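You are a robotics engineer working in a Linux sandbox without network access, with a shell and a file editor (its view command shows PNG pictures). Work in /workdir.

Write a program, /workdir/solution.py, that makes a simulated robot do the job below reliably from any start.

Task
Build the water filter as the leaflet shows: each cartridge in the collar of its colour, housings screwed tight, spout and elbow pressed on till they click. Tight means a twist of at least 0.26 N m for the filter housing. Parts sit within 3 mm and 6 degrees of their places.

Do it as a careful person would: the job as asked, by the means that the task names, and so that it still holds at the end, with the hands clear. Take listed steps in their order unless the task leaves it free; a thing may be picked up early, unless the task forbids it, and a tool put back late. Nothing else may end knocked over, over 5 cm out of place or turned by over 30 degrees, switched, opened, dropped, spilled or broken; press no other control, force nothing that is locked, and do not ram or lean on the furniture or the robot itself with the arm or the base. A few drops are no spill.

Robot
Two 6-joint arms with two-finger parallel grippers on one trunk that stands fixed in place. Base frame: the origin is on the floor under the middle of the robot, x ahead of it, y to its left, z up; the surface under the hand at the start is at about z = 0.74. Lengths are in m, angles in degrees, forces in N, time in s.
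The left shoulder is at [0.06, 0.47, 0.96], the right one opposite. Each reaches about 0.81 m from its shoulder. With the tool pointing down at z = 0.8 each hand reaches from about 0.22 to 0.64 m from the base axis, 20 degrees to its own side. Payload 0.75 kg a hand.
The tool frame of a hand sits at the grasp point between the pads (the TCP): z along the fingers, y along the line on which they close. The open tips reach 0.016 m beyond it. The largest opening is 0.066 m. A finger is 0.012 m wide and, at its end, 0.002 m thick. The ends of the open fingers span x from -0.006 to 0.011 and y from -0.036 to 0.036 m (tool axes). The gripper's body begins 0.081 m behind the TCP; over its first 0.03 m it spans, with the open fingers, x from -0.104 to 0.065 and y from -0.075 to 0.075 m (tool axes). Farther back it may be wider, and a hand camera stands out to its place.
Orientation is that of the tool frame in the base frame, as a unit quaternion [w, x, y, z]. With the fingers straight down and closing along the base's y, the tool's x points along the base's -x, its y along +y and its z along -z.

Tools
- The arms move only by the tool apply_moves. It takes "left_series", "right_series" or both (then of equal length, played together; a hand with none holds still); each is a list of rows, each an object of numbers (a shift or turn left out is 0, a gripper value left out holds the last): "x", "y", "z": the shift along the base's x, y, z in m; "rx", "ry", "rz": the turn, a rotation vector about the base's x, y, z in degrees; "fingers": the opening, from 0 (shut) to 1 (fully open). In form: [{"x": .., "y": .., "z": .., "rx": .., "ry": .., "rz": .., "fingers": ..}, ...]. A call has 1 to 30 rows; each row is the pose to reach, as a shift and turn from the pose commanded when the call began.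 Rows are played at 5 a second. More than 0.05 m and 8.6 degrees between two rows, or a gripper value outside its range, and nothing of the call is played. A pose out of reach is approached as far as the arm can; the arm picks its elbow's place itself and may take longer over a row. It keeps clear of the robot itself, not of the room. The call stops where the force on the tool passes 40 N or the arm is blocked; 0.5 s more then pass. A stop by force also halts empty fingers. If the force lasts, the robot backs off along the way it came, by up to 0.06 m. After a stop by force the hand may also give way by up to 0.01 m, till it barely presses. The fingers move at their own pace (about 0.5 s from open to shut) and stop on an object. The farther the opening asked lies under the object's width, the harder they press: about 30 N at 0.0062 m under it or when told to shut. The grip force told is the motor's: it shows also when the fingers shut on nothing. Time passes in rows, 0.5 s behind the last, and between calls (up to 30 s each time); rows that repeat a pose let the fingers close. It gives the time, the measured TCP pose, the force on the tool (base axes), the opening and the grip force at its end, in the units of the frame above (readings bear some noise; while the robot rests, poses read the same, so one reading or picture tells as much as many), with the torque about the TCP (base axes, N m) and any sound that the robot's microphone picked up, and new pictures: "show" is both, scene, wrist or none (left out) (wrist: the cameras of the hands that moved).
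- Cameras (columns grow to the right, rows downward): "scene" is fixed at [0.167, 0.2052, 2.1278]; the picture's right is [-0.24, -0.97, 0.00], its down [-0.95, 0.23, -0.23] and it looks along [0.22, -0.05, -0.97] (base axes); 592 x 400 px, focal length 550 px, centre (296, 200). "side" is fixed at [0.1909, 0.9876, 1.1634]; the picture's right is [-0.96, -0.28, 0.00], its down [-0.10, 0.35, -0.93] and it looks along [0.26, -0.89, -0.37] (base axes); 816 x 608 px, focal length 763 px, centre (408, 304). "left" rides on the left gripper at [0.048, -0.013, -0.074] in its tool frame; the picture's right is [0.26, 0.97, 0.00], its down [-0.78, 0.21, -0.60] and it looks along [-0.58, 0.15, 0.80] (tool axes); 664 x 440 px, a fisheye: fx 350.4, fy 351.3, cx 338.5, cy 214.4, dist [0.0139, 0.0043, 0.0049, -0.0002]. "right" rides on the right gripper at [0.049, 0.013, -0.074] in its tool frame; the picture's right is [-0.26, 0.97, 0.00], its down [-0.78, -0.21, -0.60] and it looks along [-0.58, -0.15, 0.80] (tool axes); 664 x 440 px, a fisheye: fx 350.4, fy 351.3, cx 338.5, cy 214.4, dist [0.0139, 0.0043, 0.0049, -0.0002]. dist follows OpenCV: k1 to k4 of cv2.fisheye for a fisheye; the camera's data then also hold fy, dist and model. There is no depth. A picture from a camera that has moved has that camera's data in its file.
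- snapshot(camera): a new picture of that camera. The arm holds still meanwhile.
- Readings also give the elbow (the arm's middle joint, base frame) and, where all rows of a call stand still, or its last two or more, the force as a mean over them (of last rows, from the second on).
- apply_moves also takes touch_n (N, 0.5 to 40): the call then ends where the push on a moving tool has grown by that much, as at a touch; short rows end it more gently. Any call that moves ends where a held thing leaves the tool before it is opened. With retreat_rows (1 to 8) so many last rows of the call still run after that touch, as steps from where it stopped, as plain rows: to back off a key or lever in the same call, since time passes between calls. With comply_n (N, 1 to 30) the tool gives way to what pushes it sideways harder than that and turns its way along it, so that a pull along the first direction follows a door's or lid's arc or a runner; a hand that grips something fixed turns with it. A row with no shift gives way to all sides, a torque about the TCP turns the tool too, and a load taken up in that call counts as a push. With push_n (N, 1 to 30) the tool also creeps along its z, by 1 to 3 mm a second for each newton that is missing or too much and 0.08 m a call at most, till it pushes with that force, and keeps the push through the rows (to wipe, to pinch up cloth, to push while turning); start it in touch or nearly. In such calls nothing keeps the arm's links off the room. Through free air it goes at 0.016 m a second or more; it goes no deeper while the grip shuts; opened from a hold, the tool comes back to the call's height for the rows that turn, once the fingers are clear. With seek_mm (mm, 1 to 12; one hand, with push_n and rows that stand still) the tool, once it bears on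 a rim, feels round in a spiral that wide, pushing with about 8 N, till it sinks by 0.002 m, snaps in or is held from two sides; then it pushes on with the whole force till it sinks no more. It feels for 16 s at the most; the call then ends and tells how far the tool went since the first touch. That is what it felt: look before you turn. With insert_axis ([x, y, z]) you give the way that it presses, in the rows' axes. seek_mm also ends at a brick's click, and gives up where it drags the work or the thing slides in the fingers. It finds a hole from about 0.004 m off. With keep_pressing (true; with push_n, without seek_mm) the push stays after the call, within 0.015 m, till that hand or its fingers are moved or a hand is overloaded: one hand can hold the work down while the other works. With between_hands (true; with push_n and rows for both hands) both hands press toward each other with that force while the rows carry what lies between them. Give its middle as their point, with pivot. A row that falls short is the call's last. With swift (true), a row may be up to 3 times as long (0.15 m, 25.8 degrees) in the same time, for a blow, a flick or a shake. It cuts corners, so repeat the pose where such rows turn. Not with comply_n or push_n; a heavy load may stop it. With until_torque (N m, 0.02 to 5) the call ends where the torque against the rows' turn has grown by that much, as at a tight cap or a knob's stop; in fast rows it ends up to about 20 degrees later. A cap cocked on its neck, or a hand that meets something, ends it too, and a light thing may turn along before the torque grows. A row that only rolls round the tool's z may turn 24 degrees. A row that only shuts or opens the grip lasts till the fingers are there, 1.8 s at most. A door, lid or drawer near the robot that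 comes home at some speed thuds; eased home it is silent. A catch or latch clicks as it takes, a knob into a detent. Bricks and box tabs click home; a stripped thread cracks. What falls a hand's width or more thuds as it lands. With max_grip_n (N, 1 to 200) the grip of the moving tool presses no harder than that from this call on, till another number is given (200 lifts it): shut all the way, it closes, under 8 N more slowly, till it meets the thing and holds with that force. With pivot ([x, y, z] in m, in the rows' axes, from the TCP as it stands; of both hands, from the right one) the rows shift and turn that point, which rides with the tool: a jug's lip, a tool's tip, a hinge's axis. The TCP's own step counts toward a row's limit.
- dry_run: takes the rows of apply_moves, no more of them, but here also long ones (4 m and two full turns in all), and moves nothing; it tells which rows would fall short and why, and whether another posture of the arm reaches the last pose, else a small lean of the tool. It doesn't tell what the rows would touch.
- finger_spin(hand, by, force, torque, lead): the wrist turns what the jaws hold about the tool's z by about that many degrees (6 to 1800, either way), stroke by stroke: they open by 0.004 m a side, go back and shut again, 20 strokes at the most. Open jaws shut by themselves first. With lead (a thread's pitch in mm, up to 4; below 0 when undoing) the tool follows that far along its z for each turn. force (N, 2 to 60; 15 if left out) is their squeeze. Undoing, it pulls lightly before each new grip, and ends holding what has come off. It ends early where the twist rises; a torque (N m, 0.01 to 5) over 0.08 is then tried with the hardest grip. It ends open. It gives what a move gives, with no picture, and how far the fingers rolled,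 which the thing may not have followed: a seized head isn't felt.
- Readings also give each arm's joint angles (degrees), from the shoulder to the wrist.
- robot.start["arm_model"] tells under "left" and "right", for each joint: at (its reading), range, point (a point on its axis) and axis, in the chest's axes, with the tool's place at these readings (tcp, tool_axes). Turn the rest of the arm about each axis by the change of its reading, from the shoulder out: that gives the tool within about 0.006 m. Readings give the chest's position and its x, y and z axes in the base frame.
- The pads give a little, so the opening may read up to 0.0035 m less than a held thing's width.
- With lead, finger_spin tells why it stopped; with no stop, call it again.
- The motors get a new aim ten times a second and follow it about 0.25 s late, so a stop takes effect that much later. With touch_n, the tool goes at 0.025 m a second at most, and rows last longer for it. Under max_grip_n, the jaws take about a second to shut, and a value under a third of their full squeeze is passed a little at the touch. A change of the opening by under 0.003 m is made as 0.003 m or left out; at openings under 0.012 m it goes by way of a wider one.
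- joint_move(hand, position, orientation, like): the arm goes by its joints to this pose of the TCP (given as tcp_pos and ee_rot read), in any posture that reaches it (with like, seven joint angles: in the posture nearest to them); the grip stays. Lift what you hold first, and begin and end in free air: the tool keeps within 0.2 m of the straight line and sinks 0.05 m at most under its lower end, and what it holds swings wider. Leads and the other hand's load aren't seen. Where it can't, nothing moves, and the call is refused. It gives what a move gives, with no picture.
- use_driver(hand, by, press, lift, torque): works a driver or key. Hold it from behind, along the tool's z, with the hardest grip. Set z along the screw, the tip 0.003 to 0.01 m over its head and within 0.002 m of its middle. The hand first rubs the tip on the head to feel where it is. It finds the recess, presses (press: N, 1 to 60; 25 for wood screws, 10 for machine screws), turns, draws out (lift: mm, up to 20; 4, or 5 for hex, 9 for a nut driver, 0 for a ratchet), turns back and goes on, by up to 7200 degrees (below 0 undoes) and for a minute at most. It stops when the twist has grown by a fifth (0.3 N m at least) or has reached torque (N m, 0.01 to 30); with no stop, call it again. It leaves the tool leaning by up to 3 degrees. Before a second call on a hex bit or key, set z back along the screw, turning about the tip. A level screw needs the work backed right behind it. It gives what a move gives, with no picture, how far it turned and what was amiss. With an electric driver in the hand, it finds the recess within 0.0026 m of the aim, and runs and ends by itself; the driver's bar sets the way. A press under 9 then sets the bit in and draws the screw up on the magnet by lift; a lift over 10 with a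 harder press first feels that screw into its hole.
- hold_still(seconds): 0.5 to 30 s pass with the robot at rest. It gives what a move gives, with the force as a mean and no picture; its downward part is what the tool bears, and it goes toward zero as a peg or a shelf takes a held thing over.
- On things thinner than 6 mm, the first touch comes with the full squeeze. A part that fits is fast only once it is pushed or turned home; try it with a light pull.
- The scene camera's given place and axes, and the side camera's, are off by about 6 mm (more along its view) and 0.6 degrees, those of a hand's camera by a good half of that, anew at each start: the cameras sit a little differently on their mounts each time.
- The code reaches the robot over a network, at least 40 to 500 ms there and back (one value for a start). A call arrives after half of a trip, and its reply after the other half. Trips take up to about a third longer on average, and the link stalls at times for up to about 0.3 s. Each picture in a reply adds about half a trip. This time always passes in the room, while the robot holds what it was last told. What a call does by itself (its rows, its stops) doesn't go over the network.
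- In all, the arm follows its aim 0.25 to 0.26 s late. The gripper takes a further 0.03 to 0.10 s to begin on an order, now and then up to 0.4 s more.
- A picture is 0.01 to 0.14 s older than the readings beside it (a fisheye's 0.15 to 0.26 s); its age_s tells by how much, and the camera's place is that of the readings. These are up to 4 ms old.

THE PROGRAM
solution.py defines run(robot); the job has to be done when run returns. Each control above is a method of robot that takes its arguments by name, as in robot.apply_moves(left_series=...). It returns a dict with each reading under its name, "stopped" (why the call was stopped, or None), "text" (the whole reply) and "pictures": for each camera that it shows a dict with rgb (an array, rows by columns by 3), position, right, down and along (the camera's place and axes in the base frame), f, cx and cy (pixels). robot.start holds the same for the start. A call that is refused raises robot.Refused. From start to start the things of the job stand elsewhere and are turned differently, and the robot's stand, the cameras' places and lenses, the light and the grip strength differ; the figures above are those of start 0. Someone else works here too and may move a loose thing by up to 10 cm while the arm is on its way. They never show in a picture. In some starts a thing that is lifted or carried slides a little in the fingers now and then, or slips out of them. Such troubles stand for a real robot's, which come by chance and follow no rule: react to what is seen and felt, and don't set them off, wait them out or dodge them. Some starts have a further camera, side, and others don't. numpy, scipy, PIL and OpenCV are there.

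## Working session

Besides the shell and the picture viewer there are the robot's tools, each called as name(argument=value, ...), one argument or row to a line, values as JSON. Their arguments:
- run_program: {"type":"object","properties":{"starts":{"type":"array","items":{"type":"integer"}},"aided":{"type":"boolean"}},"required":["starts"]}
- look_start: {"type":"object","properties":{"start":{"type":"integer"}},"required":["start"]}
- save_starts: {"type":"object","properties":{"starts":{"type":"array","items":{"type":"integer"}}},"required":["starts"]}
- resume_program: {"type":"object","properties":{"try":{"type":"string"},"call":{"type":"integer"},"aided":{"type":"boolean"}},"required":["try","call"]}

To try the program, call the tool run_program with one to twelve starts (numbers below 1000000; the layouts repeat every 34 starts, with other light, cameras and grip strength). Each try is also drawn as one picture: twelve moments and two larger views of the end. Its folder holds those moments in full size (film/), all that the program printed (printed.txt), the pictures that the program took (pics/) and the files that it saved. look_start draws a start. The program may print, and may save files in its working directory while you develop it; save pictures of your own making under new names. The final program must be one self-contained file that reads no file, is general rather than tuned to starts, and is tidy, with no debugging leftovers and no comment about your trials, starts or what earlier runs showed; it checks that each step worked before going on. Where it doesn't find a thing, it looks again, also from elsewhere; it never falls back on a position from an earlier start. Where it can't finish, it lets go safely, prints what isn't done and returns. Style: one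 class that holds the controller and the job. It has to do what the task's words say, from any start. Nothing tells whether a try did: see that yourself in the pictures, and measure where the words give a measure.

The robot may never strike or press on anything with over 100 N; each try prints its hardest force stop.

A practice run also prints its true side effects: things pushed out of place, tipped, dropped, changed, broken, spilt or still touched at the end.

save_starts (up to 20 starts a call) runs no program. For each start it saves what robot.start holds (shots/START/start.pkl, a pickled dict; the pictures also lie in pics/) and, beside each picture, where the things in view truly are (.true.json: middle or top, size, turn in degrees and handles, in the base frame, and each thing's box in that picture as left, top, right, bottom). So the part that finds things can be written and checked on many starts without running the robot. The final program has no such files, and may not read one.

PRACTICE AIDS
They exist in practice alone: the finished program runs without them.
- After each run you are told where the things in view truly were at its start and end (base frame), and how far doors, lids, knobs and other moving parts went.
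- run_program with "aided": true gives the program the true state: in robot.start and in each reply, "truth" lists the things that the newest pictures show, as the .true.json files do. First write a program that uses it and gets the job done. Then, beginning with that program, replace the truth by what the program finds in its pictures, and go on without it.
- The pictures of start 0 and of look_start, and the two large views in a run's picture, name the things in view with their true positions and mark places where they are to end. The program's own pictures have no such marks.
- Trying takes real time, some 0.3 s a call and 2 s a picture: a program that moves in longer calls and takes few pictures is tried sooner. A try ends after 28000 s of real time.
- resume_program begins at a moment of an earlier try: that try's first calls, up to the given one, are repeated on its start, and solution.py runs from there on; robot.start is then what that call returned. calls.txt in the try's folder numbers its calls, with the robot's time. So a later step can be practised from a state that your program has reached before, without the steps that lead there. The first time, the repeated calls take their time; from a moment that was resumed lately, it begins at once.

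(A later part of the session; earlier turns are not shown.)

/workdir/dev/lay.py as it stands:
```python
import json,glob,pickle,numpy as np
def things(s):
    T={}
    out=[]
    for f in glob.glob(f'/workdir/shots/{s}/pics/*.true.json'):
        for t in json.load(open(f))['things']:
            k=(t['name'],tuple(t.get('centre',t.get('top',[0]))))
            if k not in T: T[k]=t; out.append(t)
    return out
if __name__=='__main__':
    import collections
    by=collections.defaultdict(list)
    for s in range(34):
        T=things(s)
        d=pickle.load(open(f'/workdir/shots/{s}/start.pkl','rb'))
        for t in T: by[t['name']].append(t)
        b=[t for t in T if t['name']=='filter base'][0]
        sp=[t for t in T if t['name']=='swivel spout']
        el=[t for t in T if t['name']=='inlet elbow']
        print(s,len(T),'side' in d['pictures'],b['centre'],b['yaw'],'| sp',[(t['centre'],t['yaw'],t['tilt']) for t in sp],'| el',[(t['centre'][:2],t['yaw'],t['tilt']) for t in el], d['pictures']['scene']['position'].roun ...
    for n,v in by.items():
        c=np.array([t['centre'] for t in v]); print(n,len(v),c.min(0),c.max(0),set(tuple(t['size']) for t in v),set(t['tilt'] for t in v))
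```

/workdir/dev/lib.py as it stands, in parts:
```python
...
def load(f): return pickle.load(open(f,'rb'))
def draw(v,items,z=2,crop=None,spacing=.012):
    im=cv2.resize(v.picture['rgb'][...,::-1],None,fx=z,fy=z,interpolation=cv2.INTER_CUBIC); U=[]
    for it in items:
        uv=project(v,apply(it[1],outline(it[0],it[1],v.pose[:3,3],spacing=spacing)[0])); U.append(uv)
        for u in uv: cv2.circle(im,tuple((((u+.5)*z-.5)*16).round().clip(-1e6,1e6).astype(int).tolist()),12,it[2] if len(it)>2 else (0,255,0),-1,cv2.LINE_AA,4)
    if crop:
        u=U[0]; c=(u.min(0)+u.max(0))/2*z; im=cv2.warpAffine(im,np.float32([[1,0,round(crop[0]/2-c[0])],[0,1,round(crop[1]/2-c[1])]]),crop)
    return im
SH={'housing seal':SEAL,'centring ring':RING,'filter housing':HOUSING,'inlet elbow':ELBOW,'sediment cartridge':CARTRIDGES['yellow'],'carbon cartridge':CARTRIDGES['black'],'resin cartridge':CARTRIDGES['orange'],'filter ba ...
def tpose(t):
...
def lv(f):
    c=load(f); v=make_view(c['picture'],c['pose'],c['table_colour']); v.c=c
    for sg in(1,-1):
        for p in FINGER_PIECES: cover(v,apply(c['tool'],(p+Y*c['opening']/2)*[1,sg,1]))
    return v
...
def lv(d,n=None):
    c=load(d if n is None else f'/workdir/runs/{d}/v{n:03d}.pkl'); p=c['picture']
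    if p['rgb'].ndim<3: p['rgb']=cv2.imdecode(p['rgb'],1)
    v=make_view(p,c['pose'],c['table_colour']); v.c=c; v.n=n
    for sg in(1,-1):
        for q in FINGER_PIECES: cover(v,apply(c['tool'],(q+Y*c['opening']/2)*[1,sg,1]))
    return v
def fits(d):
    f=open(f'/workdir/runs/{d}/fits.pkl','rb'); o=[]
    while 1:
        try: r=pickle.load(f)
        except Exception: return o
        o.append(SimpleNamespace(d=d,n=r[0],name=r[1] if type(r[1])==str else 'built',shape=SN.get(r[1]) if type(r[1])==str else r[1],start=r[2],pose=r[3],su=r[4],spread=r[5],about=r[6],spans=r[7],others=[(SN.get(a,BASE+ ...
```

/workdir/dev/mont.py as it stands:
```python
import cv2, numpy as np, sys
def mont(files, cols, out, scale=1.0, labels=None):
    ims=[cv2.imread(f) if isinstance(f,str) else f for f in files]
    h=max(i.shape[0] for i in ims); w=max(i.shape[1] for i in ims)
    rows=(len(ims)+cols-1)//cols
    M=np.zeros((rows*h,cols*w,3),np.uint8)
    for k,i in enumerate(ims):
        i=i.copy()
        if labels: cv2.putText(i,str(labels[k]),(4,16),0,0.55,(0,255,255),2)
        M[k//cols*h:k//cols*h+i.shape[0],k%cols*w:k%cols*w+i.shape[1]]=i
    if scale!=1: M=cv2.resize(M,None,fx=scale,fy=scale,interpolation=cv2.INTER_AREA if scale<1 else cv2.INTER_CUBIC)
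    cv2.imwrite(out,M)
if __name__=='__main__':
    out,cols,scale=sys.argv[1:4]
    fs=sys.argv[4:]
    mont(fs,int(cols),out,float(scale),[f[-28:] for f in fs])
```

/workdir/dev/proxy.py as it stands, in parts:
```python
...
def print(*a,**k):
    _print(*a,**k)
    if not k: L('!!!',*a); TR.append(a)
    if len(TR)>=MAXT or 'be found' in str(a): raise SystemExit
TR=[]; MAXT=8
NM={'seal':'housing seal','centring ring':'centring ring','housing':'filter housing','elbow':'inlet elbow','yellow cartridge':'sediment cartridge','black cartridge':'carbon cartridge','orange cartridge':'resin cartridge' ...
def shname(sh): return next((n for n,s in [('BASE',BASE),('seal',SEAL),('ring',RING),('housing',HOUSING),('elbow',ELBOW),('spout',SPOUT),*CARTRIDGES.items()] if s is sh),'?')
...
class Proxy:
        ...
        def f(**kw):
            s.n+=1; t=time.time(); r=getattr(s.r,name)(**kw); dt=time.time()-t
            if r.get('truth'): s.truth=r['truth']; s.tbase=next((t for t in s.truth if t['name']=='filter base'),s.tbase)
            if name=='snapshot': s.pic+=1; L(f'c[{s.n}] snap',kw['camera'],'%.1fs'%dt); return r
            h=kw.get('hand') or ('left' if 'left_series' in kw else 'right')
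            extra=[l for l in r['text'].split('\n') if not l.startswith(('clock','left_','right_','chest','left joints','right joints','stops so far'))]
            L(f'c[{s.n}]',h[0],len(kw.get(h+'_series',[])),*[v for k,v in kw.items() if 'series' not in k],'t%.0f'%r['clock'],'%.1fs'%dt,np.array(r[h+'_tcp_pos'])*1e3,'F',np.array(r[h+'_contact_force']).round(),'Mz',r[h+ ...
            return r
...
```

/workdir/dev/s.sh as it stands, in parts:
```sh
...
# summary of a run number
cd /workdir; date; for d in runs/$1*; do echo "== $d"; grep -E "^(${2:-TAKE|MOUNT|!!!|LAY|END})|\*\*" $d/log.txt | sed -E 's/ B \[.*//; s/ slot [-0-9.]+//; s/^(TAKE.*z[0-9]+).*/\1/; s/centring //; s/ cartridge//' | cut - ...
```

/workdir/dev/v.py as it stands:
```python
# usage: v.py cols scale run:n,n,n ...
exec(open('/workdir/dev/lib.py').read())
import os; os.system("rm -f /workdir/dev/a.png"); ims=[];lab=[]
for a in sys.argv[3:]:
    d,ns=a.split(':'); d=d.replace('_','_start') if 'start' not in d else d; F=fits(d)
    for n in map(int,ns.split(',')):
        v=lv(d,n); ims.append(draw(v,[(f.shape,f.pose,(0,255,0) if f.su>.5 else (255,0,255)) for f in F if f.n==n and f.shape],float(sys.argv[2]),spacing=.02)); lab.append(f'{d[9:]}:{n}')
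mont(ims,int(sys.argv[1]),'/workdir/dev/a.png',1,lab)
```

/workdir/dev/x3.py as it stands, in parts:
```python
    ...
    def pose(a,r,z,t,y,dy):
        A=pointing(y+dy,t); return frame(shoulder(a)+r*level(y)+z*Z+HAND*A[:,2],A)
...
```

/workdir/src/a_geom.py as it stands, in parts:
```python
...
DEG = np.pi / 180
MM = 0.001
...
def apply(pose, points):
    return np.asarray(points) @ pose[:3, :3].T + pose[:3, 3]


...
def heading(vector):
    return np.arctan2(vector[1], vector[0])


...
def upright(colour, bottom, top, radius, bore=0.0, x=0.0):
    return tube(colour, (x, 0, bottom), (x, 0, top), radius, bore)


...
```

```bash
cd /workdir; grep -h END runs/032*/log.txt; L=runs/032_start7/log.txt; n=$(grep -n "^TAKE housing" $L | sed -n 3p | cut -d: -f1); grep -E "^(MOUNT|HOLD)" $L | sed 's/ B \[.*//' | cut -c1-135| tail -12; tail -n +$n $L | grep -vE "^c\[[0-9]+\] [lr] 1 t" | sed 's/ B \[.*//' | cut -c1-130 | head -90
```

```text
END real 1102
HOLD centring ring tilt 0.8 true [-1. 3.] foot 145 yaw 195 tilt 1 err [-0.7 -0.2 0.3]
HOLD centring ring tilt 0.7 true [2. 3.] foot 153 yaw 194 tilt 1 err [0.4 0.4 -0.4]
HOLD centring ring tilt 1.7 true [3. 2.] foot 152 yaw 194 tilt 2 err [0.6 0.5 0.1]
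MOUNT centring ring True [-1.2 -0.7 1.2 -0.8 0.5 29.7] true [0. -1.] foot 126 yaw 194 tilt 0 err [-1.2 0.4 1.2]
HOLD housing tilt 0.5 true [1. 1.] foot 149 yaw 232 tilt 1 err [0.6 -2.5 0.7]
MOUNT housing True [-0.3 -0.4 4.9 0. -0. 104.7] true [0. 0.] foot 37 yaw 231 tilt 0 err [-0.3 -0.4 0.4]
MOUNT housing True [-0.6 -0.2 0.3 -0.1 -0.2 -104.4] true [0. 0.] foot 32 yaw 222 tilt 0 err [-0.7 -0. 0.8]
HOLD housing tilt 0.2 true [2. 2.] foot 151 yaw 31 tilt 0 err [0.8 -1.2 0.6]
HOLD housing tilt 0.8 true [-1. 0.] foot 153 yaw 31 tilt 1 err [0.5 -0.6 0.4]
HOLD housing tilt 0.6 true [2. 1.] foot 153 yaw 33 tilt 0 err [0. -1.2 0.6]
MOUNT housing False [2.7 -0.1 7.6 0.3 -0.4 164.9] true [-4. 0.] foot 31 yaw 34 tilt 7 err [6.9 -0.3 5.1]
MOUNT housing False [3.4 -0. 7.4 0.3 -0.4 164.9] true [-4. 0.] foot 31 yaw 34 tilt 7 err [7.5 -0.3 4.9]
TAKE housing right slot 0.082 tilt 35 z104 [31. 70. -61. -1. 46. 2.]
c[339] l 26 t570 6.4s [256.1 705. 1082.5] F [4. 5. 3.] Mz -0.11 w66.0/0
c[340] r 27 t576 6.2s [636.5 -121.1 895.6] F [2. 2. 3.] Mz -0.07 w66.0/0
c[341] snap right 1.9s
S 341 housing 0.80 [660. -112.] 0.0s
F 341 housing 0.95 [0.4 -0.7 -1.2 0.1 0.1 0.1]
c[342] r 5 t578 2.0s [661.9 -113.1 856.1] F [-16. -9. 1.] Mz -0.02 w66.0/0
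c[346] r 3 t582 1.2s [660.3 -113.6 850.2] F [-4. -1. 0.] Mz 0.0 w66.0/0
go 6 [-0.3 -0.5 0.4 0.1 0. 0.3]
c[348] r 1 200 t584 1.9s [661.2 -112.3 854.6] F [-14. -9. 0.] Mz 0.02 w55.2/28
TOOK w55.2 true [142. 214.] foot 0 yaw -15 tilt 0 err [-0.2 -2.6 0.1]
c[349] r 18 t588 5.5s [452.3 25.5 1003.6] F [13. 14. 1.] Mz -0.04 w55.2/28
c[350] snap right 1.5s
F 350 housing 0.90 [-1.1 0. -0.2 -0.1 0. 0. ]
F 350 ? 0.86 [-1. -0.4 -0.3 0. -0.1 0.2]
HOLD housing tilt 0.2 true [2. 2.] foot 151 yaw 31 tilt 0 err [0.8 -1.2 0.6]
c[351] r 3 t590 2.7s [452.4 24.1 989.9] F [-1. -1. 1.] Mz -0.1 w55.2/28
c[355] r 3 t594 1.5s [453.2 26.9 1000.1] F [0. 0. 3.] Mz -0.05 w55.2/28
c[359] r 3 t598 1.8s [450.7 26. 989. ] F [7. 8. 1.] Mz -0.03 w55.2/27
go 12 [-0.6 0.7 -3.5 -0. -0. 0.1]
c[363] r 4 t602 2.7s [449.9 27.1 983.1] F [4. 6. 2.] Mz 0.12 w55.2/28
c[364] r 13 t605 4.9s [449.7 26.7 893.4] F [1. 1. 2.] Mz 0.02 w55.2/28
c[365] r 12 t608 5.1s [449.9 27.8 1005.6] F [2. 0. -5.] Mz 0.04 w55.2/28
c[366] snap right 1.6s
F 366 housing 0.89 [0. -0. 0. -0. 0. 0.]
F 366 ? 0.84 [-0.1 -0.2 -0.1 0. -0.1 0. ]
HOLD housing tilt 0.8 true [-1. 0.] foot 153 yaw 31 tilt 1 err [0.5 -0.6 0.4]
c[367] r 3 t610 2.1s [452.5 27.2 998.8] F [2. 2. 4.] Mz -0.05 w55.2/28
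c[371] r 3 t614 2.2s [451.1 27.7 988.5] F [3. 4. 1.] Mz -0.01 w55.2/28
c[375] r 3 t618 1.8s [450.7 26. 993.6] F [6. 4. 3.] Mz 0.03 w55.2/28
go 9 [0.3 -0.8 -0. 0.1 -0.2 -0.2]
c[376] r 5 t619 2.0s [450.2 26.6 988. ] F [1. 2. 3.] Mz -0.05 w55.2/28
c[377] r 3 t620 1.8s [450.7 25.4 1006.5] F [1. 1. -7.] Mz 0.04 w55.2/28
c[378] snap right 1.5s
F 378 housing 0.91 [1. 0. 1.3 -0. 0.1 0. ]
F 378 ? 0.85 [-0.1 -0.3 -0.2 0. -0.1 0.1]
HOLD housing tilt 0.6 true [2. 1.] foot 153 yaw 33 tilt 0 err [0. -1.2 0.6]
c[379] r 3 t622 2.0s [448.7 26. 997.1] F [3. 4. 3.] Mz -0.07 w55.2/28
c[383] r 3 t626 1.6s [452.3 24.5 1001. ] F [3. 2. 2.] Mz 0.07 w55.2/28
c[387] r 3 t630 1.5s [452.7 24.8 996.7] F [4. 3. 2.] Mz 0.04 w55.2/28
go 12 [-0.2 -0.9 -1. -0.2 0.3 -0.1]
c[391] r 5 t634 4.5s [450. 24.5 986.1] F [11. 10. 0.] Mz 0.02 w55.2/28
c[392] r 14 t638 11.1s [449.6 23.4 892.4] F [1. 0. 2.] Mz -0.04 w55.2/27
c[393] r 1 200 t639 2.6s [449. 23. 891.3] F [-4. -5. 1.] Mz -0.09 w66.0/0
c[394] r 5 t640 1.8s [444. -5.7 938.8] F [8. 10. -1.] Mz -0.1 w66.0/0
c[395] snap right 1.7s
F 395 ? 0.81 [0.2 0. -0.4 0.1 -0. -0.1]
F 395 housing 0.70 [-1.8 4.9 3.2 -0.2 -0.3 -0. ]
F 395 housing 0.70 [-1.9 4.7 -1.5 -0.3 -0.3 -0. ]
MOUNT housing False [2.7 -0.1 7.6 0.3 -0.4 164.9] true [-4. 0.] foot 31 yaw 34 tilt 7 err [6.9 -0.3 5.1]
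!!! Trying again: the housing isn't in its place.
STATE 395 real 886
c[396] r 8 t643 2.2s [394.8 -28. 1006.8] F [-9. -13. -4.] Mz 0.1 w66.0/0
c[397] snap right 1.6s
F 397 ? 0.79 [0. 0.7 -0.1 0.1 0. -0.1]
F 397 housing 0.80 [-2.5 7.5 3.7 -0.5 -0. 0. ]
F 397 housing 0.76 [-3.4 6.3 0.3 -0.6 -0.1 -0. ]
MOUNT housing False [3.4 -0. 7.4 0.3 -0.4 164.9] true [-4. 0.] foot 31 yaw 34 tilt 7 err [7.5 -0.3 4.9]
S 397 housing 0.50 [471. 58.] 0.40 [506. 193.] 2.3s
F 397 housing 0.35 [-0.9 1.9 0.8 -0. 0. 1.4]
F 397 housing 0.44 [1.1 1.7 0.5 -0. -0. 0.3]
c[398] r 30 t653 8.4s [252.8 -705.3 1080.8] F [5. -5. 4.] Mz -0.03 w66.0/0
c[400] snap scene 0.9s
S scene housing 0.22 [443. -378.] 0.20 [565. -205.] 0.18 [407. -355.] 3.3s
c[401] r 22 t662 7.1s [373. -346.6 949.6] F [1. -1. 3.] Mz 0.12 w66.0/0
c[402] snap right 1.5s
S 402 housing 0.22 [497. -399.] 0.19 [454. -318.] 0.4s
F 402 housing 0.27 [1.3 0.2 -0.1 0.1 0. 2.5]
F 402 housing 0.30 [-7.3 -1. -1.1 0.2 0.1 -0. ]
S 402 housing 0.26 [497. -172.] 0.21 [585. -256.] 0.2s
F 402 housing 0.23 [0. -3.9 -0.2 -0.1 -0. -7. ]
F 402 housing 0.26 [1.5 2.8 0.9 0. -0. 6.1]
S 402 housing 0.26 [435. -290.] 0.20 [445. -322.] 0.2s
F 402 housing 0.30 [-1.2 -0.2 -0.7 -0.2 -0.2 0.1]
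F 402 housing 0.32 [-0.2 2.1 -0.5 0.1 -0.1 0. ]
c[403] r 11 t665 3.5s [408.4 -288.7 939.4] F [-6. -4. -1.] Mz 0.07 w66.0/0
c[404] snap right 1.6s
S 404 housing 0.24 [468. -385.] 0.21 [506. -294.] 1.6s
F 404 housing 0.21 [-0.1 -2. 0.4 0.1 -0. 1.3]
F 404 housing 0.00 [0. 0. 0. 0. 0. 0.]
c[405] r 5 t668 2.1s [459.3 -216.4 938.8] F [-7. -6. -1.] Mz -0.04 w66.0/0
c[406] snap right 1.6s
S 406 housing 0.20 [578. -223.] 0.18 [602. -264.] 0.9s
F 406 housing 0.26 [0.4 -1. 1. -0.1 0.1 -2.4]
F 406 housing 0.29 [1.9 -5.3 0.8 -0. 0.1 -4. ]
c[407] r 6 t671 2.2s [380. -273.7 937.9] F [8. 6. 0.] Mz 0.02 w66.0/0
c[408] snap right 1.5s
S 408 housing 0.25 [451. -377.] 0.20 [414. -369.] 0.7s
F 408 housing 0.20 [0.2 -3.7 0.8 0.1 -0. 1.1]
F 408 housing 0.21 [2.9 -1.8 0.6 0.1 -0.1 -1.3]
```

```bash
cd /workdir; for d in runs/022* runs/032*; do echo $d $(grep "^go " $d/log.txt | awk '{printf "%s ",$2}' | cut -c1-200); done; awk '/^c\[349\]/,/^c\[392\]/' runs/032_start7/log.txt | grep -E "^c.* r " | awk '{print $1,$3,$6,$7,$8,$10,$11,$12}' | paste - - 
```

```text
runs/022_start1 3 10 2 6 6 2 2 12 2 2 6 10 2 2 2 2 2 10 2 12 2 2 6 6 10 2 2 2 1 2 2 10 2 2 6 6 2 10 10
runs/022_start2 1 2 12 10 2 10 2 2 6 2 2 7 2 6 2 4 2 3 2 6 2 6 5 12 10 3 3 3 6 6 12 10 10 12 10 12 12 12 6 6 6 2 6 3 2 12 2 2 10 7
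runs/022_start3 1 7 2 10 4 10 5 2 1 6 6 2 3 3 6 2 3 3 4 6 2 2 2 3 2 12 7 3 10 6 2 3 2 6 2 6 12 2 10
runs/032_start11 12 5 5 2 12 2 12 2 12 10 12 12 9 12 5 8 2 12 12 2 12 3 12 7 12 2 10 11 6 3 5 9 12 2 2 5 2 12 2 5 2 8 2 2 6 6 5 12 1 3 12 11 12 4 12 4 2 12 12 12 12 12 12 12 12 2 12 12 12 12 12 12 12 12
runs/032_start7 2 12 5 3 2 2 1 11 12 12 2 3 2 2 12 5 2 11 3 2 4 7 11 2 2 3 6 2 5 6 12 9 12
runs/032_start8 1 8 2 3 1 7 2 5 10 2 1 2 12 2 2 5 2 1 6 11 2 2 1 1 9 2 12 6 2 3 10 9 2 5 6 4 8 2 3 2 12 2 7 12 4 6 3 10 10 12 4 4 2 10 9 2
c[349] 18 [452.3 25.5 1003.6] [13. 14. 1.]	c[351] 3 [452.4 24.1 989.9] [-1. -1. 1.]
c[352] 1 [451. 24.3 990.5] [-5. -7. -3.]	c[353] 1 [452.1 26.1 991.7] [-6. -8. -2.]
c[354] 1 [451.4 26.9 992.8] [-10. -11. -4.]	c[355] 3 [453.2 26.9 1000.1] [0. 0. 3.]
c[356] 1 [452.8 26.8 993.6] [0. 0. 2.]	c[357] 1 [451.2 27.3 990.8] [2. 2. 2.]
c[358] 1 [450.9 27.5 990.5] [4. 2. 2.]	c[359] 3 [450.7 26. 989. F [7. 8.
c[360] 1 [450.2 26.4 989. F [-0. -0.	c[361] 1 [450.1 27.8 989.9] [-8. -9. -5.]
c[362] 1 [450.3 27.8 989.9] [-5. -6. -3.]	c[363] 4 [449.9 27.1 983.1] [4. 6. 2.]
c[364] 13 [449.7 26.7 893.4] [1. 1. 2.]	c[365] 12 [449.9 27.8 1005.6] [2. 0. -5.]
c[367] 3 [452.5 27.2 998.8] [2. 2. 4.]	c[368] 1 [451.7 26.4 993.3] [-1. -2. 0.]
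c[369] 1 [451.4 26.4 992.2] [-2. -4. 1.]	c[370] 1 [449.6 26.9 989.1] [-12. -11. -4.]
c[371] 3 [451.1 27.7 988.5] [3. 4. 1.]	c[372] 1 [451.1 27. 987.9] [-0. -1. -1.]
c[373] 1 [450.3 27.2 988.1] [-3. -4. -3.]	c[374] 1 [451.9 28.1 988.6] [6. 4. 1.]
c[375] 3 [450.7 26. 993.6] [6. 4. 3.]	c[376] 5 [450.2 26.6 988. F [1. 2.
c[377] 3 [450.7 25.4 1006.5] [1. 1. -7.]	c[379] 3 [448.7 26. 997.1] [3. 4. 3.]
c[380] 1 [448.6 25.8 995.2] [3. 4. 2.]	c[381] 1 [448.6 25.7 995. F [2. 2.
c[382] 1 [447.4 24.2 993.9] [-10. -10. -4.]	c[383] 3 [452.3 24.5 1001. F [3. 2.
c[384] 1 [450.6 23.9 993.9] [-6. -6. -2.]	c[385] 1 [450.2 24.2 991.7] [-1. -1. -0.]
c[386] 1 [450.4 24.4 991.8] [-9. -10. -4.]	c[387] 3 [452.7 24.8 996.7] [4. 3. 2.]
c[388] 1 [452.3 24.1 996.2] [0. -1. 1.]	c[389] 1 [451.9 24.1 994.3] [4. 2. 2.]
c[390] 1 [450.8 24.6 994.1] [3. 2. 2.]	c[391] 5 [450. 24.5 986.1] [11. 10. 0.]
c[392] 14 [449.6 23.4 892.4] [1. 0. 2.]	
```

```bash
cd /workdir; ls runs | head -24 | tr '\n' ' '; ls old; for s in 8 11; do echo == $s; L=runs/032_start$s/log.txt; n=$(grep -n "^MOUNT housing" $L | tail -1 | cut -d: -f1); tail -n +$n $L | grep -E "^(TAKE|TOOK|HOLD|MOUNT|LAY|go|!!!|F [0-9]+ (spout|elbow))|\*\*" | sed -E 's/ B \[.*//; s/ slot [-0-9.]+//; s/ spout//; s/foot [0-9]+ //' | cut -c1-120 | head -$((s==8?75:40)); done
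```

```text
003_start3 004_start0 005_start10 005_start2 005_start7 006_start2 007_start2 008_start2 009_start2 010_start2 010_start5 011_start2 012_start2 013_start2 014_start2 015_start2 016_start2 017_start2 018_start34 018_start45 018_start53 018_start58 018_start59 018_start61 src_1446
src_ctx1
== 8
MOUNT housing True [-0. 0.2 0.4 -0. 0. -150.9] true [0. 0.] yaw 235 tilt 0 err [0. 0.2 0.9]
TAKE right tilt 41 z21 [32. 66. -31. 50. 29. -74.]
F 403 0.86 [-1.3 -3.1 2.9 -3.8 -2.8 -0.2]
go 6 [-1.3 1. -0.5 -0.1 0. 0.2]
TOOK w22.1 true [138. 109.9] foot -8 yaw 174 tilt 94 err [4.3 -1.7 1.7]
F 414 0.87 [-0.8 0.5 -0.7 2. -1.1 -1.4]
HOLD tilt 1.7 true [18.4 14.3] yaw 117 tilt 3 err [-0.2 -1.5 1. ]
go 4 [-0.6 0.1 -0. -0.2 -0. -0.3]
F 421 0.88 [-0. 0.1 0. 1.1 -4.5 -0.5]
HOLD tilt 3.9 true [18.1 18.3] yaw 113 tilt 6 err [-0.9 -1.2 1. ]
go 8 [0.2 0.2 -0.4 -0.1 -0.3 -0.8]
F 432 0.90 [0.5 -0.2 0. -0.7 -3.9 0.6]
HOLD tilt 3.1 true [18.1 18.3] yaw 111 tilt 5 err [0.4 -2.2 1.5]
go 2 [0.5 -0.1 -0.2 0.1 -0.3 -0. ]
F 437 0.92 [0.1 0.1 -0.2 -0.1 0.2 0.1]
HOLD tilt 1.2 true [14.3 16. ] yaw 113 tilt 1 err [0.1 -2.4 1.7]
go 3 [-0.5 -0.5 0.3 0. 0. 0. ]
F 443 0.92 [0.2 0.1 -0.1 -1.2 -1.7 0.5]
HOLD tilt 1.3 true [20.4 14.4] yaw 112 tilt 4 err [-0.1 -2.6 1.3]
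go 2 [-0.4 0.3 0.2 -0.3 0.1 0.2]
F 448 0.92 [-0.2 0.2 -0.1 -1.9 0.4 0.9]
HOLD tilt 1.5 true [17.4 14.2] yaw 113 tilt 2 err [0.5 -4. 1.7]
go 12 [2.4 0.5 1.9 0.3 -0.9 -0.8]
F 463 0.88 [-0.2 -0.1 0.6 -0.9 -2.4 0.6]
HOLD tilt 1.4 true [18.8 22.3] yaw 115 tilt 5 err [1. -4.6 1.1]
go 2 [-0.3 -0.6 0.4 0.3 -0. -0.1]
F 468 0.96 [0.3 -0.2 -0.3 -1.4 0.1 0.9]
HOLD tilt 0.9 true [14.1 18. ] yaw 117 tilt 2 err [1.8 -4.5 1.4]
go 7 [0.4 -0.5 0. -0.1 -0. -0. ]
!!! Trying again: the didn't go in.
LAY [312.4 19.7 752.8]
F 478 0.91 [0.1 -0. 0.3 -1.5 -5.2 0.8]
HOLD tilt 97.1 true [90.3 -67.9] foot -8 yaw 234 tilt 101 err [-0.4 -3.6 3.2]
TAKE right tilt -36 z21 [53. 52. -3. 66. 23. 49.]
F 485 0.76 [3.1 1.9 1. -1.7 5. 1.7]
go 12 [2.4 -0.1 2.2 0.2 -0. 0.2]
c[499] r 1 200 t910 1.4s [337.6 -2.8 761. ] F [1. 2. 1.] Mz -0.07 w21.8/33 ** stopped in row 1 (right hand): the force o
TOOK w21.8 true [87.6 -72.1] foot -8 yaw 173 tilt 93 err [1.3 -2.3 -0.2]
F 502 1.12 [4. 0.4 -2.2 2.8 -3.3 1.1]
HOLD tilt 2.1 true [25.2 17.8] yaw 114 tilt 1 err [3.7 -11.7 -0.4]
go 4 [0.3 0.4 -0.2 -0.1 0.2 0.2]
F 509 1.17 [-0.3 0. 0.7 -0.9 0. -0.5]
HOLD tilt 0.1 true [18.3 16.3] yaw 117 tilt 2 err [2.4 -9.2 0.7]
go 6 [0.7 -0.1 -0.7 -0.2 -0.2 0.1]
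F 518 1.11 [0.3 0.2 -1.2 -0.9 0.8 -1. ]
HOLD tilt 0.6 true [18.2 17.3] yaw 115 tilt 3 err [3.9 -11.4 0.4]
go 3 [-0. -0.2 -0.5 -0.2 -0.1 -0.2]
F 524 1.11 [-0.2 -0.3 1.4 0.9 3.8 0.3]
HOLD tilt 3.3 true [18.2 17.3] yaw 113 tilt 5 err [3.4 -7.9 -0.1]
go 10 [-0.1 -0.1 -1.4 -0.1 -0.1 0.1]
F 537 0.95 [1. 0.1 0.6 -0.8 -2. -0.5]
HOLD tilt 2.9 true [18.3 15.3] yaw 115 tilt 1 err [3.7 -9.8 -1.3]
go 10 [0.5 -0.6 0.6 -0.3 -0. 0.1]
F 550 1.12 [-1. -0.2 -0.6 1.6 2. 0.9]
HOLD tilt 1.8 true [18. 20.3] yaw 113 tilt 4 err [3.3 -9.4 -0. ]
go 12 [0. 0.5 1.3 0.1 -0.1 0.1]
F 565 0.96 [1.6 0.3 -0.2 -0.2 -0.2 0.1]
HOLD tilt 0.9 true [18.5 12.3] yaw 116 tilt 1 err [4. -9.3 -1.7]
go 4 [0.2 0.1 -0.5 0.1 -0.1 0.2]
c[577] r 2 t996 4.0s [417.6 13.7 793.5] F [-8. -11. 28.] Mz -0.19 w21.8/34 ** heard: snap
F 582 0.76 [-0.2 -0.4 -2.2 -0.7 0.7 14. ]
F 582 0.72 [-0.1 -0.3 -3.9 -1.2 2. 30.7]
F 582 0.82 [-0. -0.4 -2.7 -0.3 -0. 2.4]
MOUNT True [0.4 -0. -2.7 -0.3 -0.2 132.9] true [22.8 8.7] yaw 114 tilt 0 err [-4.7 8. -2.6]
TAKE right tilt 45 z122 [53. 40. -9. -32. 18. 40.]
c[586] r 5 t1012 3.6s [448. -24.5 897.5] F [-6. -8. 0.] Mz -0.08 w34.0/0 ** heard: pop
go 4 [0.9 -0. 0.6 0.1 -0. 0. ]
TOOK w8.8 true [20.4 16.6] yaw 122 tilt 4 err [-2.3 0.1 -3.6]
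F 603 0.94 [0.1 0.2 -2.4 1.7 1.3 -2.6]
F 603 0.74 [-2.1 -1.6 2.2 2.8 0.6 21.6]
F 603 0.79 [1.8 2.2 -0.8 5.7 -0. -33.2]
MOUNT True [-0.2 0.1 -2.4 -0.4 2.2 56.4] true [24. -15.3] yaw 55 tilt 3 err [-1.5 3.7 -3.7]
TAKE right tilt 47 z122 [39. 64. -52. 45. 92. -109.]
go 2 [0. -0.4 -0.8 -0.1 0. 0.1]
TOOK w8.8 true [23. -14.3] yaw 56 tilt 2 err [-0.5 2.8 -3.7]
== 11
MOUNT housing True [0.2 0. 0.9 0.3 -0.3 -133.3] true [-0.3 -0.2] yaw 271 tilt 0 err [0.2 0.3 1.4]
TAKE left tilt 44 z21 [-16. 56. -7. -16. 83. 136.]
F 624 0.74 [-3.1 -0.2 -0.8 -5.2 -1. 2.4]
go 12 [1.7 0.5 1.7 -0.2 -0.2 0.2]
TOOK w21.8 true [-379.9 -57.9] foot -7 yaw -59 tilt 93 err [-2.4 0.2 -0.9]
F 640 0.89 [0.5 -0.5 -1.5 0.5 3.4 -0.5]
HOLD tilt 2.9 true [28.4 -9.1] yaw 80 tilt 2 err [-2.3 -3.7 0.9]
go 1 [0.3 0.4 0.1 0.2 0.3 0.4]
F 644 0.90 [0.4 0.1 -0.7 1. -0.1 -1.2]
HOLD tilt 0.6 true [24.8 -1.4] yaw 80 tilt 2 err [-1.7 -3.9 1.2]
go 3 [-0.1 -0.4 -0.2 -0.2 0.1 0.3]
F 650 0.80 [-2.5 0.8 4.7 3.5 -3.8 -0.4]
HOLD tilt 4.4 true [25.9 -3.3] yaw 78 tilt 2 err [0.7 4.2 -4.4]
go 12 [-0. -0.5 0.2 -0.2 0. -0.1]
F 665 0.86 [-2.2 -0.1 0.9 0.7 2.7 -1.8]
HOLD tilt 3.2 true [22.6 -11.6] yaw 76 tilt 5 err [0.8 3.5 -5.2]
go 11 [-0.1 -0.3 -1.1 -0.4 0.1 -0.3]
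F 680 0.79 [-0.3 -0.2 0.3 -0.2 0.2 0.4]
HOLD tilt 0.6 true [22.7 -12.6] yaw 74 tilt 2 err [1.3 2.9 -4.8]
go 12 [1. -0.5 -2.9 0.2 -0. 0.1]
F 696 0.80 [0.1 0.4 -0. -1.3 -0.6 0.9]
HOLD tilt 0.6 true [20.3 -7.8] yaw 75 tilt 2 err [1.8 2.9 -5.2]
go 4 [-0.4 -0.3 -0.2 -0.3 0.1 0.1]
F 703 0.80 [0.6 0.9 4.1 -5.2 10.4 -0.8]
HOLD tilt 10.8 true [25.5 -10.3] yaw 76 tilt 2 err [-1.9 -4.1 -6.9]
go 12 [0.7 0.1 -0.9 0.2 -0.3 -0.1]
F 719 0.82 [-1.5 1.6 6.3 -0. -4.8 1.6]
HOLD tilt 4.6 true [29.5 2. ] yaw 80 tilt 8 err [-0.2 1.7 -12.1]
go 4 [-0.5 -0.4 -0.7 -0.2 0. -0.3]
!!! Trying again: the didn't go in.
LAY [305.4 142.1 752.8]
F 728 0.73 [0.1 -1.2 -3.6 1.2 3.3 -0.9]
HOLD tilt 89.0 true [-267.6 -124.3] yaw -41 tilt 96 err [9.9 -0. 1.2]
TAKE left tilt 40 z46 [-32. 39. 32. -98. 33. 150.]
F 734 0.85 [-0.6 8. -1.3 -1.5 -1.7 -1.1]
go 2 [0.9 -0.9 0.4 -0. -0.1 0.1]
TOOK w8.4 true [-262.7 -123.9] foot -7 yaw 12 tilt 93 err [-1.2 -1.4 -1.7]
F 741 0.94 [5.8 0.7 -1.7 -4.3 4.1 0.6]
HOLD tilt 4.0 true [25.8 9.7] yaw 109 tilt 2 err [0.1 -4.8 7.8]
go 12 [6.3 -16. 57.9 -5.6 -1.9 -0.3]
```

```bash
cd /workdir; cat > dev/t34.py <<'E'
exec(open('/workdir/dev/lib.py').read())
MID=np.array([0,-.025,.078])
for a in sys.argv[1:]:
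  d,ns=a.split(':'); d=d.replace('_','_start'); F=fits(d)
  for n in map(int,ns.split(',')):
    c=load(f'/workdir/runs/{d}/v{n:03d}.pkl'); T=[t for t in c['truth'] if t['name']=='swivel spout']; B=[t for t in c['truth'] if t['name']=='filter base']
    fs=[f for f in F if f.n==n and f.name=='spout']; fb=[f for f in F if f.n==n and f.name=='built']
    print(d[9:],n,c['hand'][0],(c['read']/DEG).round(),'spout',*([((apply(fs[0].pose,MID)-T[0]['centre'])/MM).round()] if fs and T else []),'base',*([((fb[0].pose[:3,3]-[*B[0]['centre'][:2],.74])/MM).round(),'%.1f %.2f'%(heading(fb[0].pose[:3,0])/DEG-B[0]['yaw'],fb[0].su)] if B and fb else []))
E
python3 dev/t34.py 032_8:414,437,468,502,565,582,603 032_11:640,644,650; python3 dev/v.py 3 0.9 032_8:414,468,502,582 032_11:640,650
```

```text
8 414 r [ 64.  53. -12. -82.  28. -73.] spout [-5.  0.  1.] base [-5.  0. -0.] 0.6 0.91
8 437 r [  66.   58.  -12. -102.   39.  -51.] spout [-5. -1.  1.] base [-5. -1. -0.] 0.6 0.84
8 468 r [  65.   58.   -8. -115.   39.  -42.] spout [-8. -3.  1.] base [-5. -1. -1.] 0.6 0.87
8 502 r [  62.   52.   -6. -112.   29.  131.] spout [-15.  -5.  -1.] base [-5. -2. -1.] 1.0 0.89
8 565 r [  62.   54.   -4. -124.   31.  142.] spout [-13.  -6.  -3.] base [-6. -2. -2.] 0.8 0.91
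8 582 r [55. 27. -3.  0. 35.  0.] spout [-2.  1. -2.] base [-6. -1.  0.] -0.2 0.97
8 603 r [55. 27. -1.  1. 34.  0.] spout [-3.  0. -4.] base [-6. -1. -0.] -0.2 0.96
11 640 l [-68.  69. -43.  58.  56.  82.] spout [-12.   4.   1.] base [-8.  2. -0.] -0.2 0.96
11 644 l [-67.  69. -45.  54.  57.  86.] spout [-11.   3.   1.] base [-7.  2.  0.] -0.2 1.00
11 650 l [-67.  67. -42.  55.  55.  86.] spout [-4.  0. -4.] base [-7.  2.  0.] -0.2 0.94
```

View /workdir/dev/a.png

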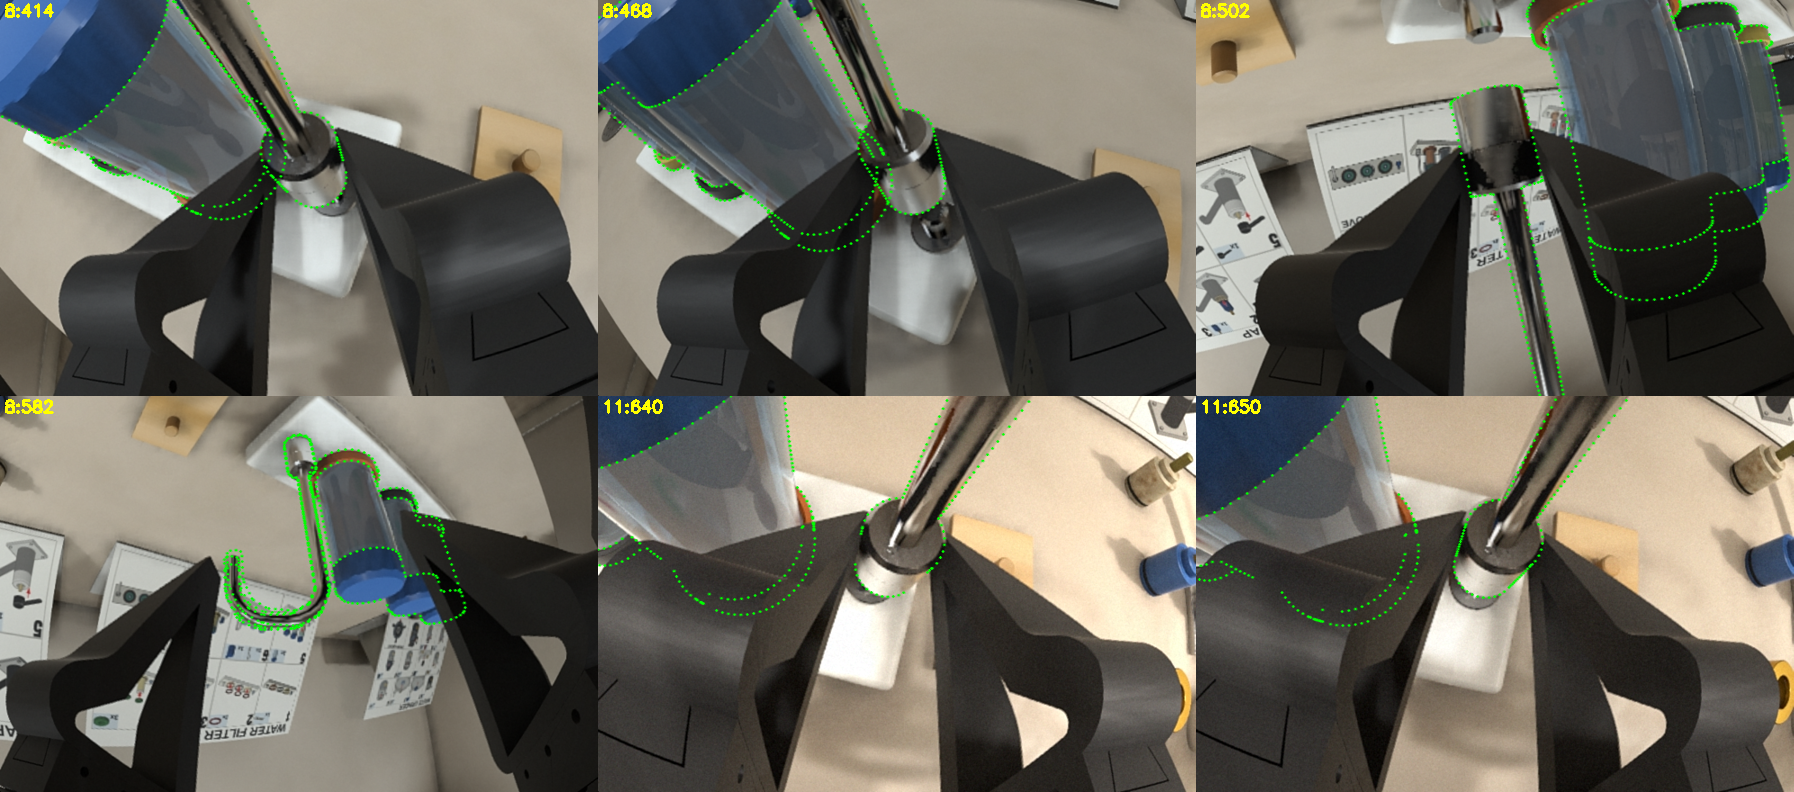

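```bash
cd /workdir; cat > dev/t42.py <<'E'
exec(open('/workdir/dev/lib.py').read())
ST=[upright('grey',*s,x=143) for s in ((26,29.5,12),)]+[upright('white',29.5,44.5,6,x=143)]
SO=[upright('grey',0,29,11.3),upright('white',29,29.01,11.3),upright('chrome',29.01,130,4.45)]
ims=[];lab=[]
for a in sys.argv[1:]:
  d,ns=a.split(':'); d=d.replace('_','_start'); F=fits(d)
  for n in map(int,ns.split(',')):
    v=lv(d,n); fs=[f for f in F if f.n==n and f.name=='spout']; fb=[f for f in F if f.n==n and f.name=='built']
    ims.append(draw(v,[(SO[:1],fs[0].pose),(ST,fb[-1].pose,(0,0,255)),(SO,fs[0].pose)],2.2,(440,520))); lab.append('%s:%d t%.0f'%(d[9:],n,np.arccos(-v.c['tool'][2,2])/DEG))
mont(ims,4,'/workdir/dev/a.png',1,lab)
E
python3 dev/t42.py 032_8:414,432,448,468 032_11:640,644,665,696
```

```text
(no output)
```

View /workdir/dev/a.png

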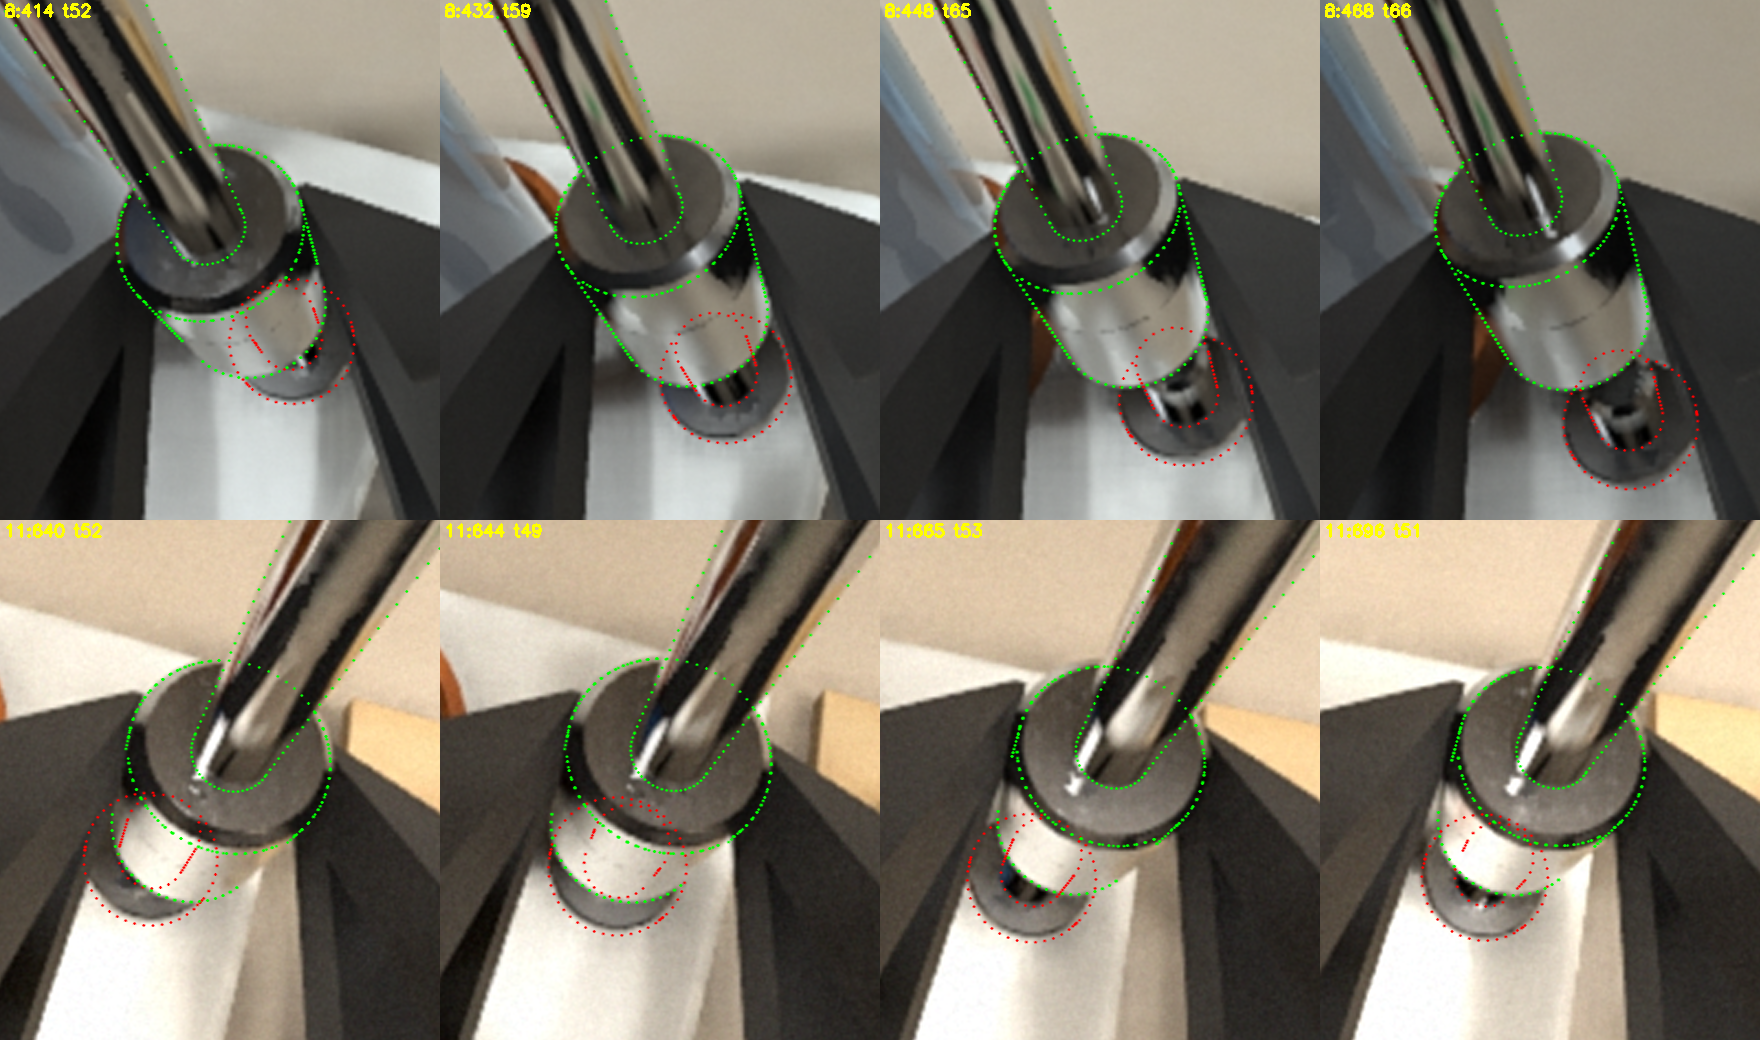

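```bash
cd /workdir; cat > dev/d.sh <<'E'
#!/bin/bash
# descents: d.sh run from to
awk "/^c\[$2\]/,/^c\[$3\]/" /workdir/runs/$1/log.txt | grep -E "^(c\[[0-9]+\] [lr]|go|HOLD)" | sed -E 's/ t[0-9]+ [0-9.]+s//; s/ Mz [^ ]+ w[^ ]+//; s/ B \[.*//; s/HOLD [a-z]+ /H /' | awk '/^go/{printf "%s | ",last; p=1; next} /^H/{print ""; printf "%s\n   ",$0; p=0; next} {last=$0; if(p) {sub(/^c\[[0-9]+\] . /,""); printf "%s | ",$0}} END{print ""}'
E
chmod +x dev/d.sh; dev/d.sh 032_start8 413 477; dev/d.sh 032_start8 549 580;  dev/d.sh 032_start11 639 680
```

```text
H tilt 1.7 true [18.4 14.3] foot 59 yaw 117 tilt 3 err [-0.2 -1.5 1. ]
   c[418] r 1 [409.3 17.2 805.9] F [-4. -10. 4.] | 5 [411.3 17.4 803. ] F [-7. -12. 10.] | 3 [410.6 16.5 813.5] F [4. 9. -8.] | 
H tilt 3.9 true [18.1 18.3] foot 54 yaw 113 tilt 6 err [-0.9 -1.2 1. ]
   c[429] r 1 [410. 16.1 804.7] F [-2. -3. 3.] | 5 [411.4 17. 801.9] F [-3. -1. 9.] | 3 [411.4 15.4 812.1] F [4. 9. -8.] | 
H tilt 3.1 true [18.1 18.3] foot 54 yaw 111 tilt 5 err [0.4 -2.2 1.5]
   c[434] r 1 [412.7 15.1 803.5] F [-4. -7. 4.] | 5 [414.7 20. 801.8] F [-3. -6. 9.] | 2 [413.8 20.6 810.1] F [4. 9. -8.] | 
H tilt 1.2 true [14.3 16. ] foot 54 yaw 113 tilt 1 err [0.1 -2.4 1.7]
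   c[440] r 1 [409.1 13.5 803.9] F [-4. -9. 4.] | 5 [410.6 13.7 799.6] F [-7. -12. 10.] | 3 [409.6 13.1 811.7] F [4. 9. -8.] | 
H tilt 1.3 true [20.4 14.4] foot 54 yaw 112 tilt 4 err [-0.1 -2.6 1.3]
   c[445] r 1 [409.8 15.7 803.7] F [-4. -8. 4.] | 5 [412.3 18.7 801.7] F [-3. -7. 7.] | 2 [411.3 17.1 810.8] F [5. 9. -8.] | 
H tilt 1.5 true [17.4 14.2] foot 54 yaw 113 tilt 2 err [0.5 -4. 1.7]
   c[460] r 1 [413.9 12.7 805.1] F [-2. -5. 2.] | 6 [413.3 14.1 801.2] F [-3. -3. 7.] | 3 [415.8 13. 813.4] F [4. 9. -9.] | 
H tilt 1.4 true [18.8 22.3] foot 56 yaw 115 tilt 5 err [1. -4.6 1.1]
   c[465] r 1 [414.4 14.1 804.3] F [-3. -8. 4.] | 5 [416.2 17.2 801.4] F [-4. -8. 6.] | 3 [415.1 17.9 811.7] F [4. 8. -9.] | 
H tilt 0.9 true [14.1 18. ] foot 55 yaw 117 tilt 2 err [1.8 -4.5 1.4]
   c[475] r 1 [410. 11. 803.2] F [-3. -7. 3.] | 5 [413.2 12.7 799.1] F [-7. -12. 10.] | 30 [334.4 3.1 787. ] F [-0. 1. 2.] | 

H tilt 1.8 true [18. 20.3] foot 57 yaw 113 tilt 4 err [3.3 -9.4 -0. ]
   c[562] r 1 [416.9 16.2 814.6] F [-3. -6. 1.] | 6 [417.4 17.6 810.7] F [-5. -6. 7.] | 3 [415.9 16.6 823.3] F [4. 9. -8.] | 
H tilt 0.9 true [18.5 12.3] foot 58 yaw 116 tilt 1 err [4. -9.3 -1.7]
   c[569] r 1 [416.4 12.8 813.4] F [-4. -6. 4.] | 5 [416.5 12.9 805.1] F [-4. -8. 4.] | 3 [416.2 12.9 796.7] F [-4. -7. 3.] | 17 [417.1 13.8 795.9] F [-15. -19. 12.] | 2 [417.6 14.1 795.5] F [-14. -18. 18.] | 2 [417.6 14.1 795.4] F [-7. -7. 19.] | 2 [417.9 14.2 795.5] F [-10. -13. 23.] | 2 [418. 14.1 795.2] F [-4. -6. 27.] | 2 [417.6 13.7 793.5] F [-8. -11. 28.] ** heard: snap | 3 [417.1 13.5 793.9] F [0. 0. -10.] | 1 200 [419.2 14.6 800.2] F [-1. 0. -5.] | 5 [383.1 -12.6 818.8] F [4. 7. -7.] | 

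H tilt 2.9 true [28.4 -9.1] foot 56 yaw 80 tilt 2 err [-2.3 -3.7 0.9]
   c[641] l 3 [424.4 -48.6 808.5] F [-7. 15. 3.] | 5 [425.9 -47.8 803.6] F [-4. 5. 9.] | 3 [425.6 -46.7 813.1] F [5. -13. -7.] | 
H tilt 0.6 true [24.8 -1.4] foot 51 yaw 80 tilt 2 err [-1.7 -3.9 1.2]
   c[647] l 1 [424.3 -48.7 808. ] F [-5. 9. 2.] | 5 [426.1 -47.7 804.3] F [-5. 7. 6.] | 3 [425.7 -47.4 817.2] F [7. -16. -6.] | 
H tilt 4.4 true [25.9 -3.3] foot 55 yaw 78 tilt 2 err [0.7 4.2 -4.4]
   c[662] l 1 [423.4 -46.3 812.3] F [-0. -1. -1.] | 5 [423.9 -46.8 807.2] F [-4. 7. 5.] | 3 [423.7 -45.7 823.6] F [5. -13. -7.] | 
H tilt 3.2 true [22.6 -11.6] foot 61 yaw 76 tilt 5 err [0.8 3.5 -5.2]
   c[676] l 1 [421.2 -45.8 814.3] F [-2. 7. 0.] | 5 [421.5 -45. 808.1] F [-4. 12. 4.] | 3 [423.5 -46.4 806.8] F [-4. 12. 7.] | 3 [421.5 -45.4 825.4] F [6. -12. -6.] | 
```

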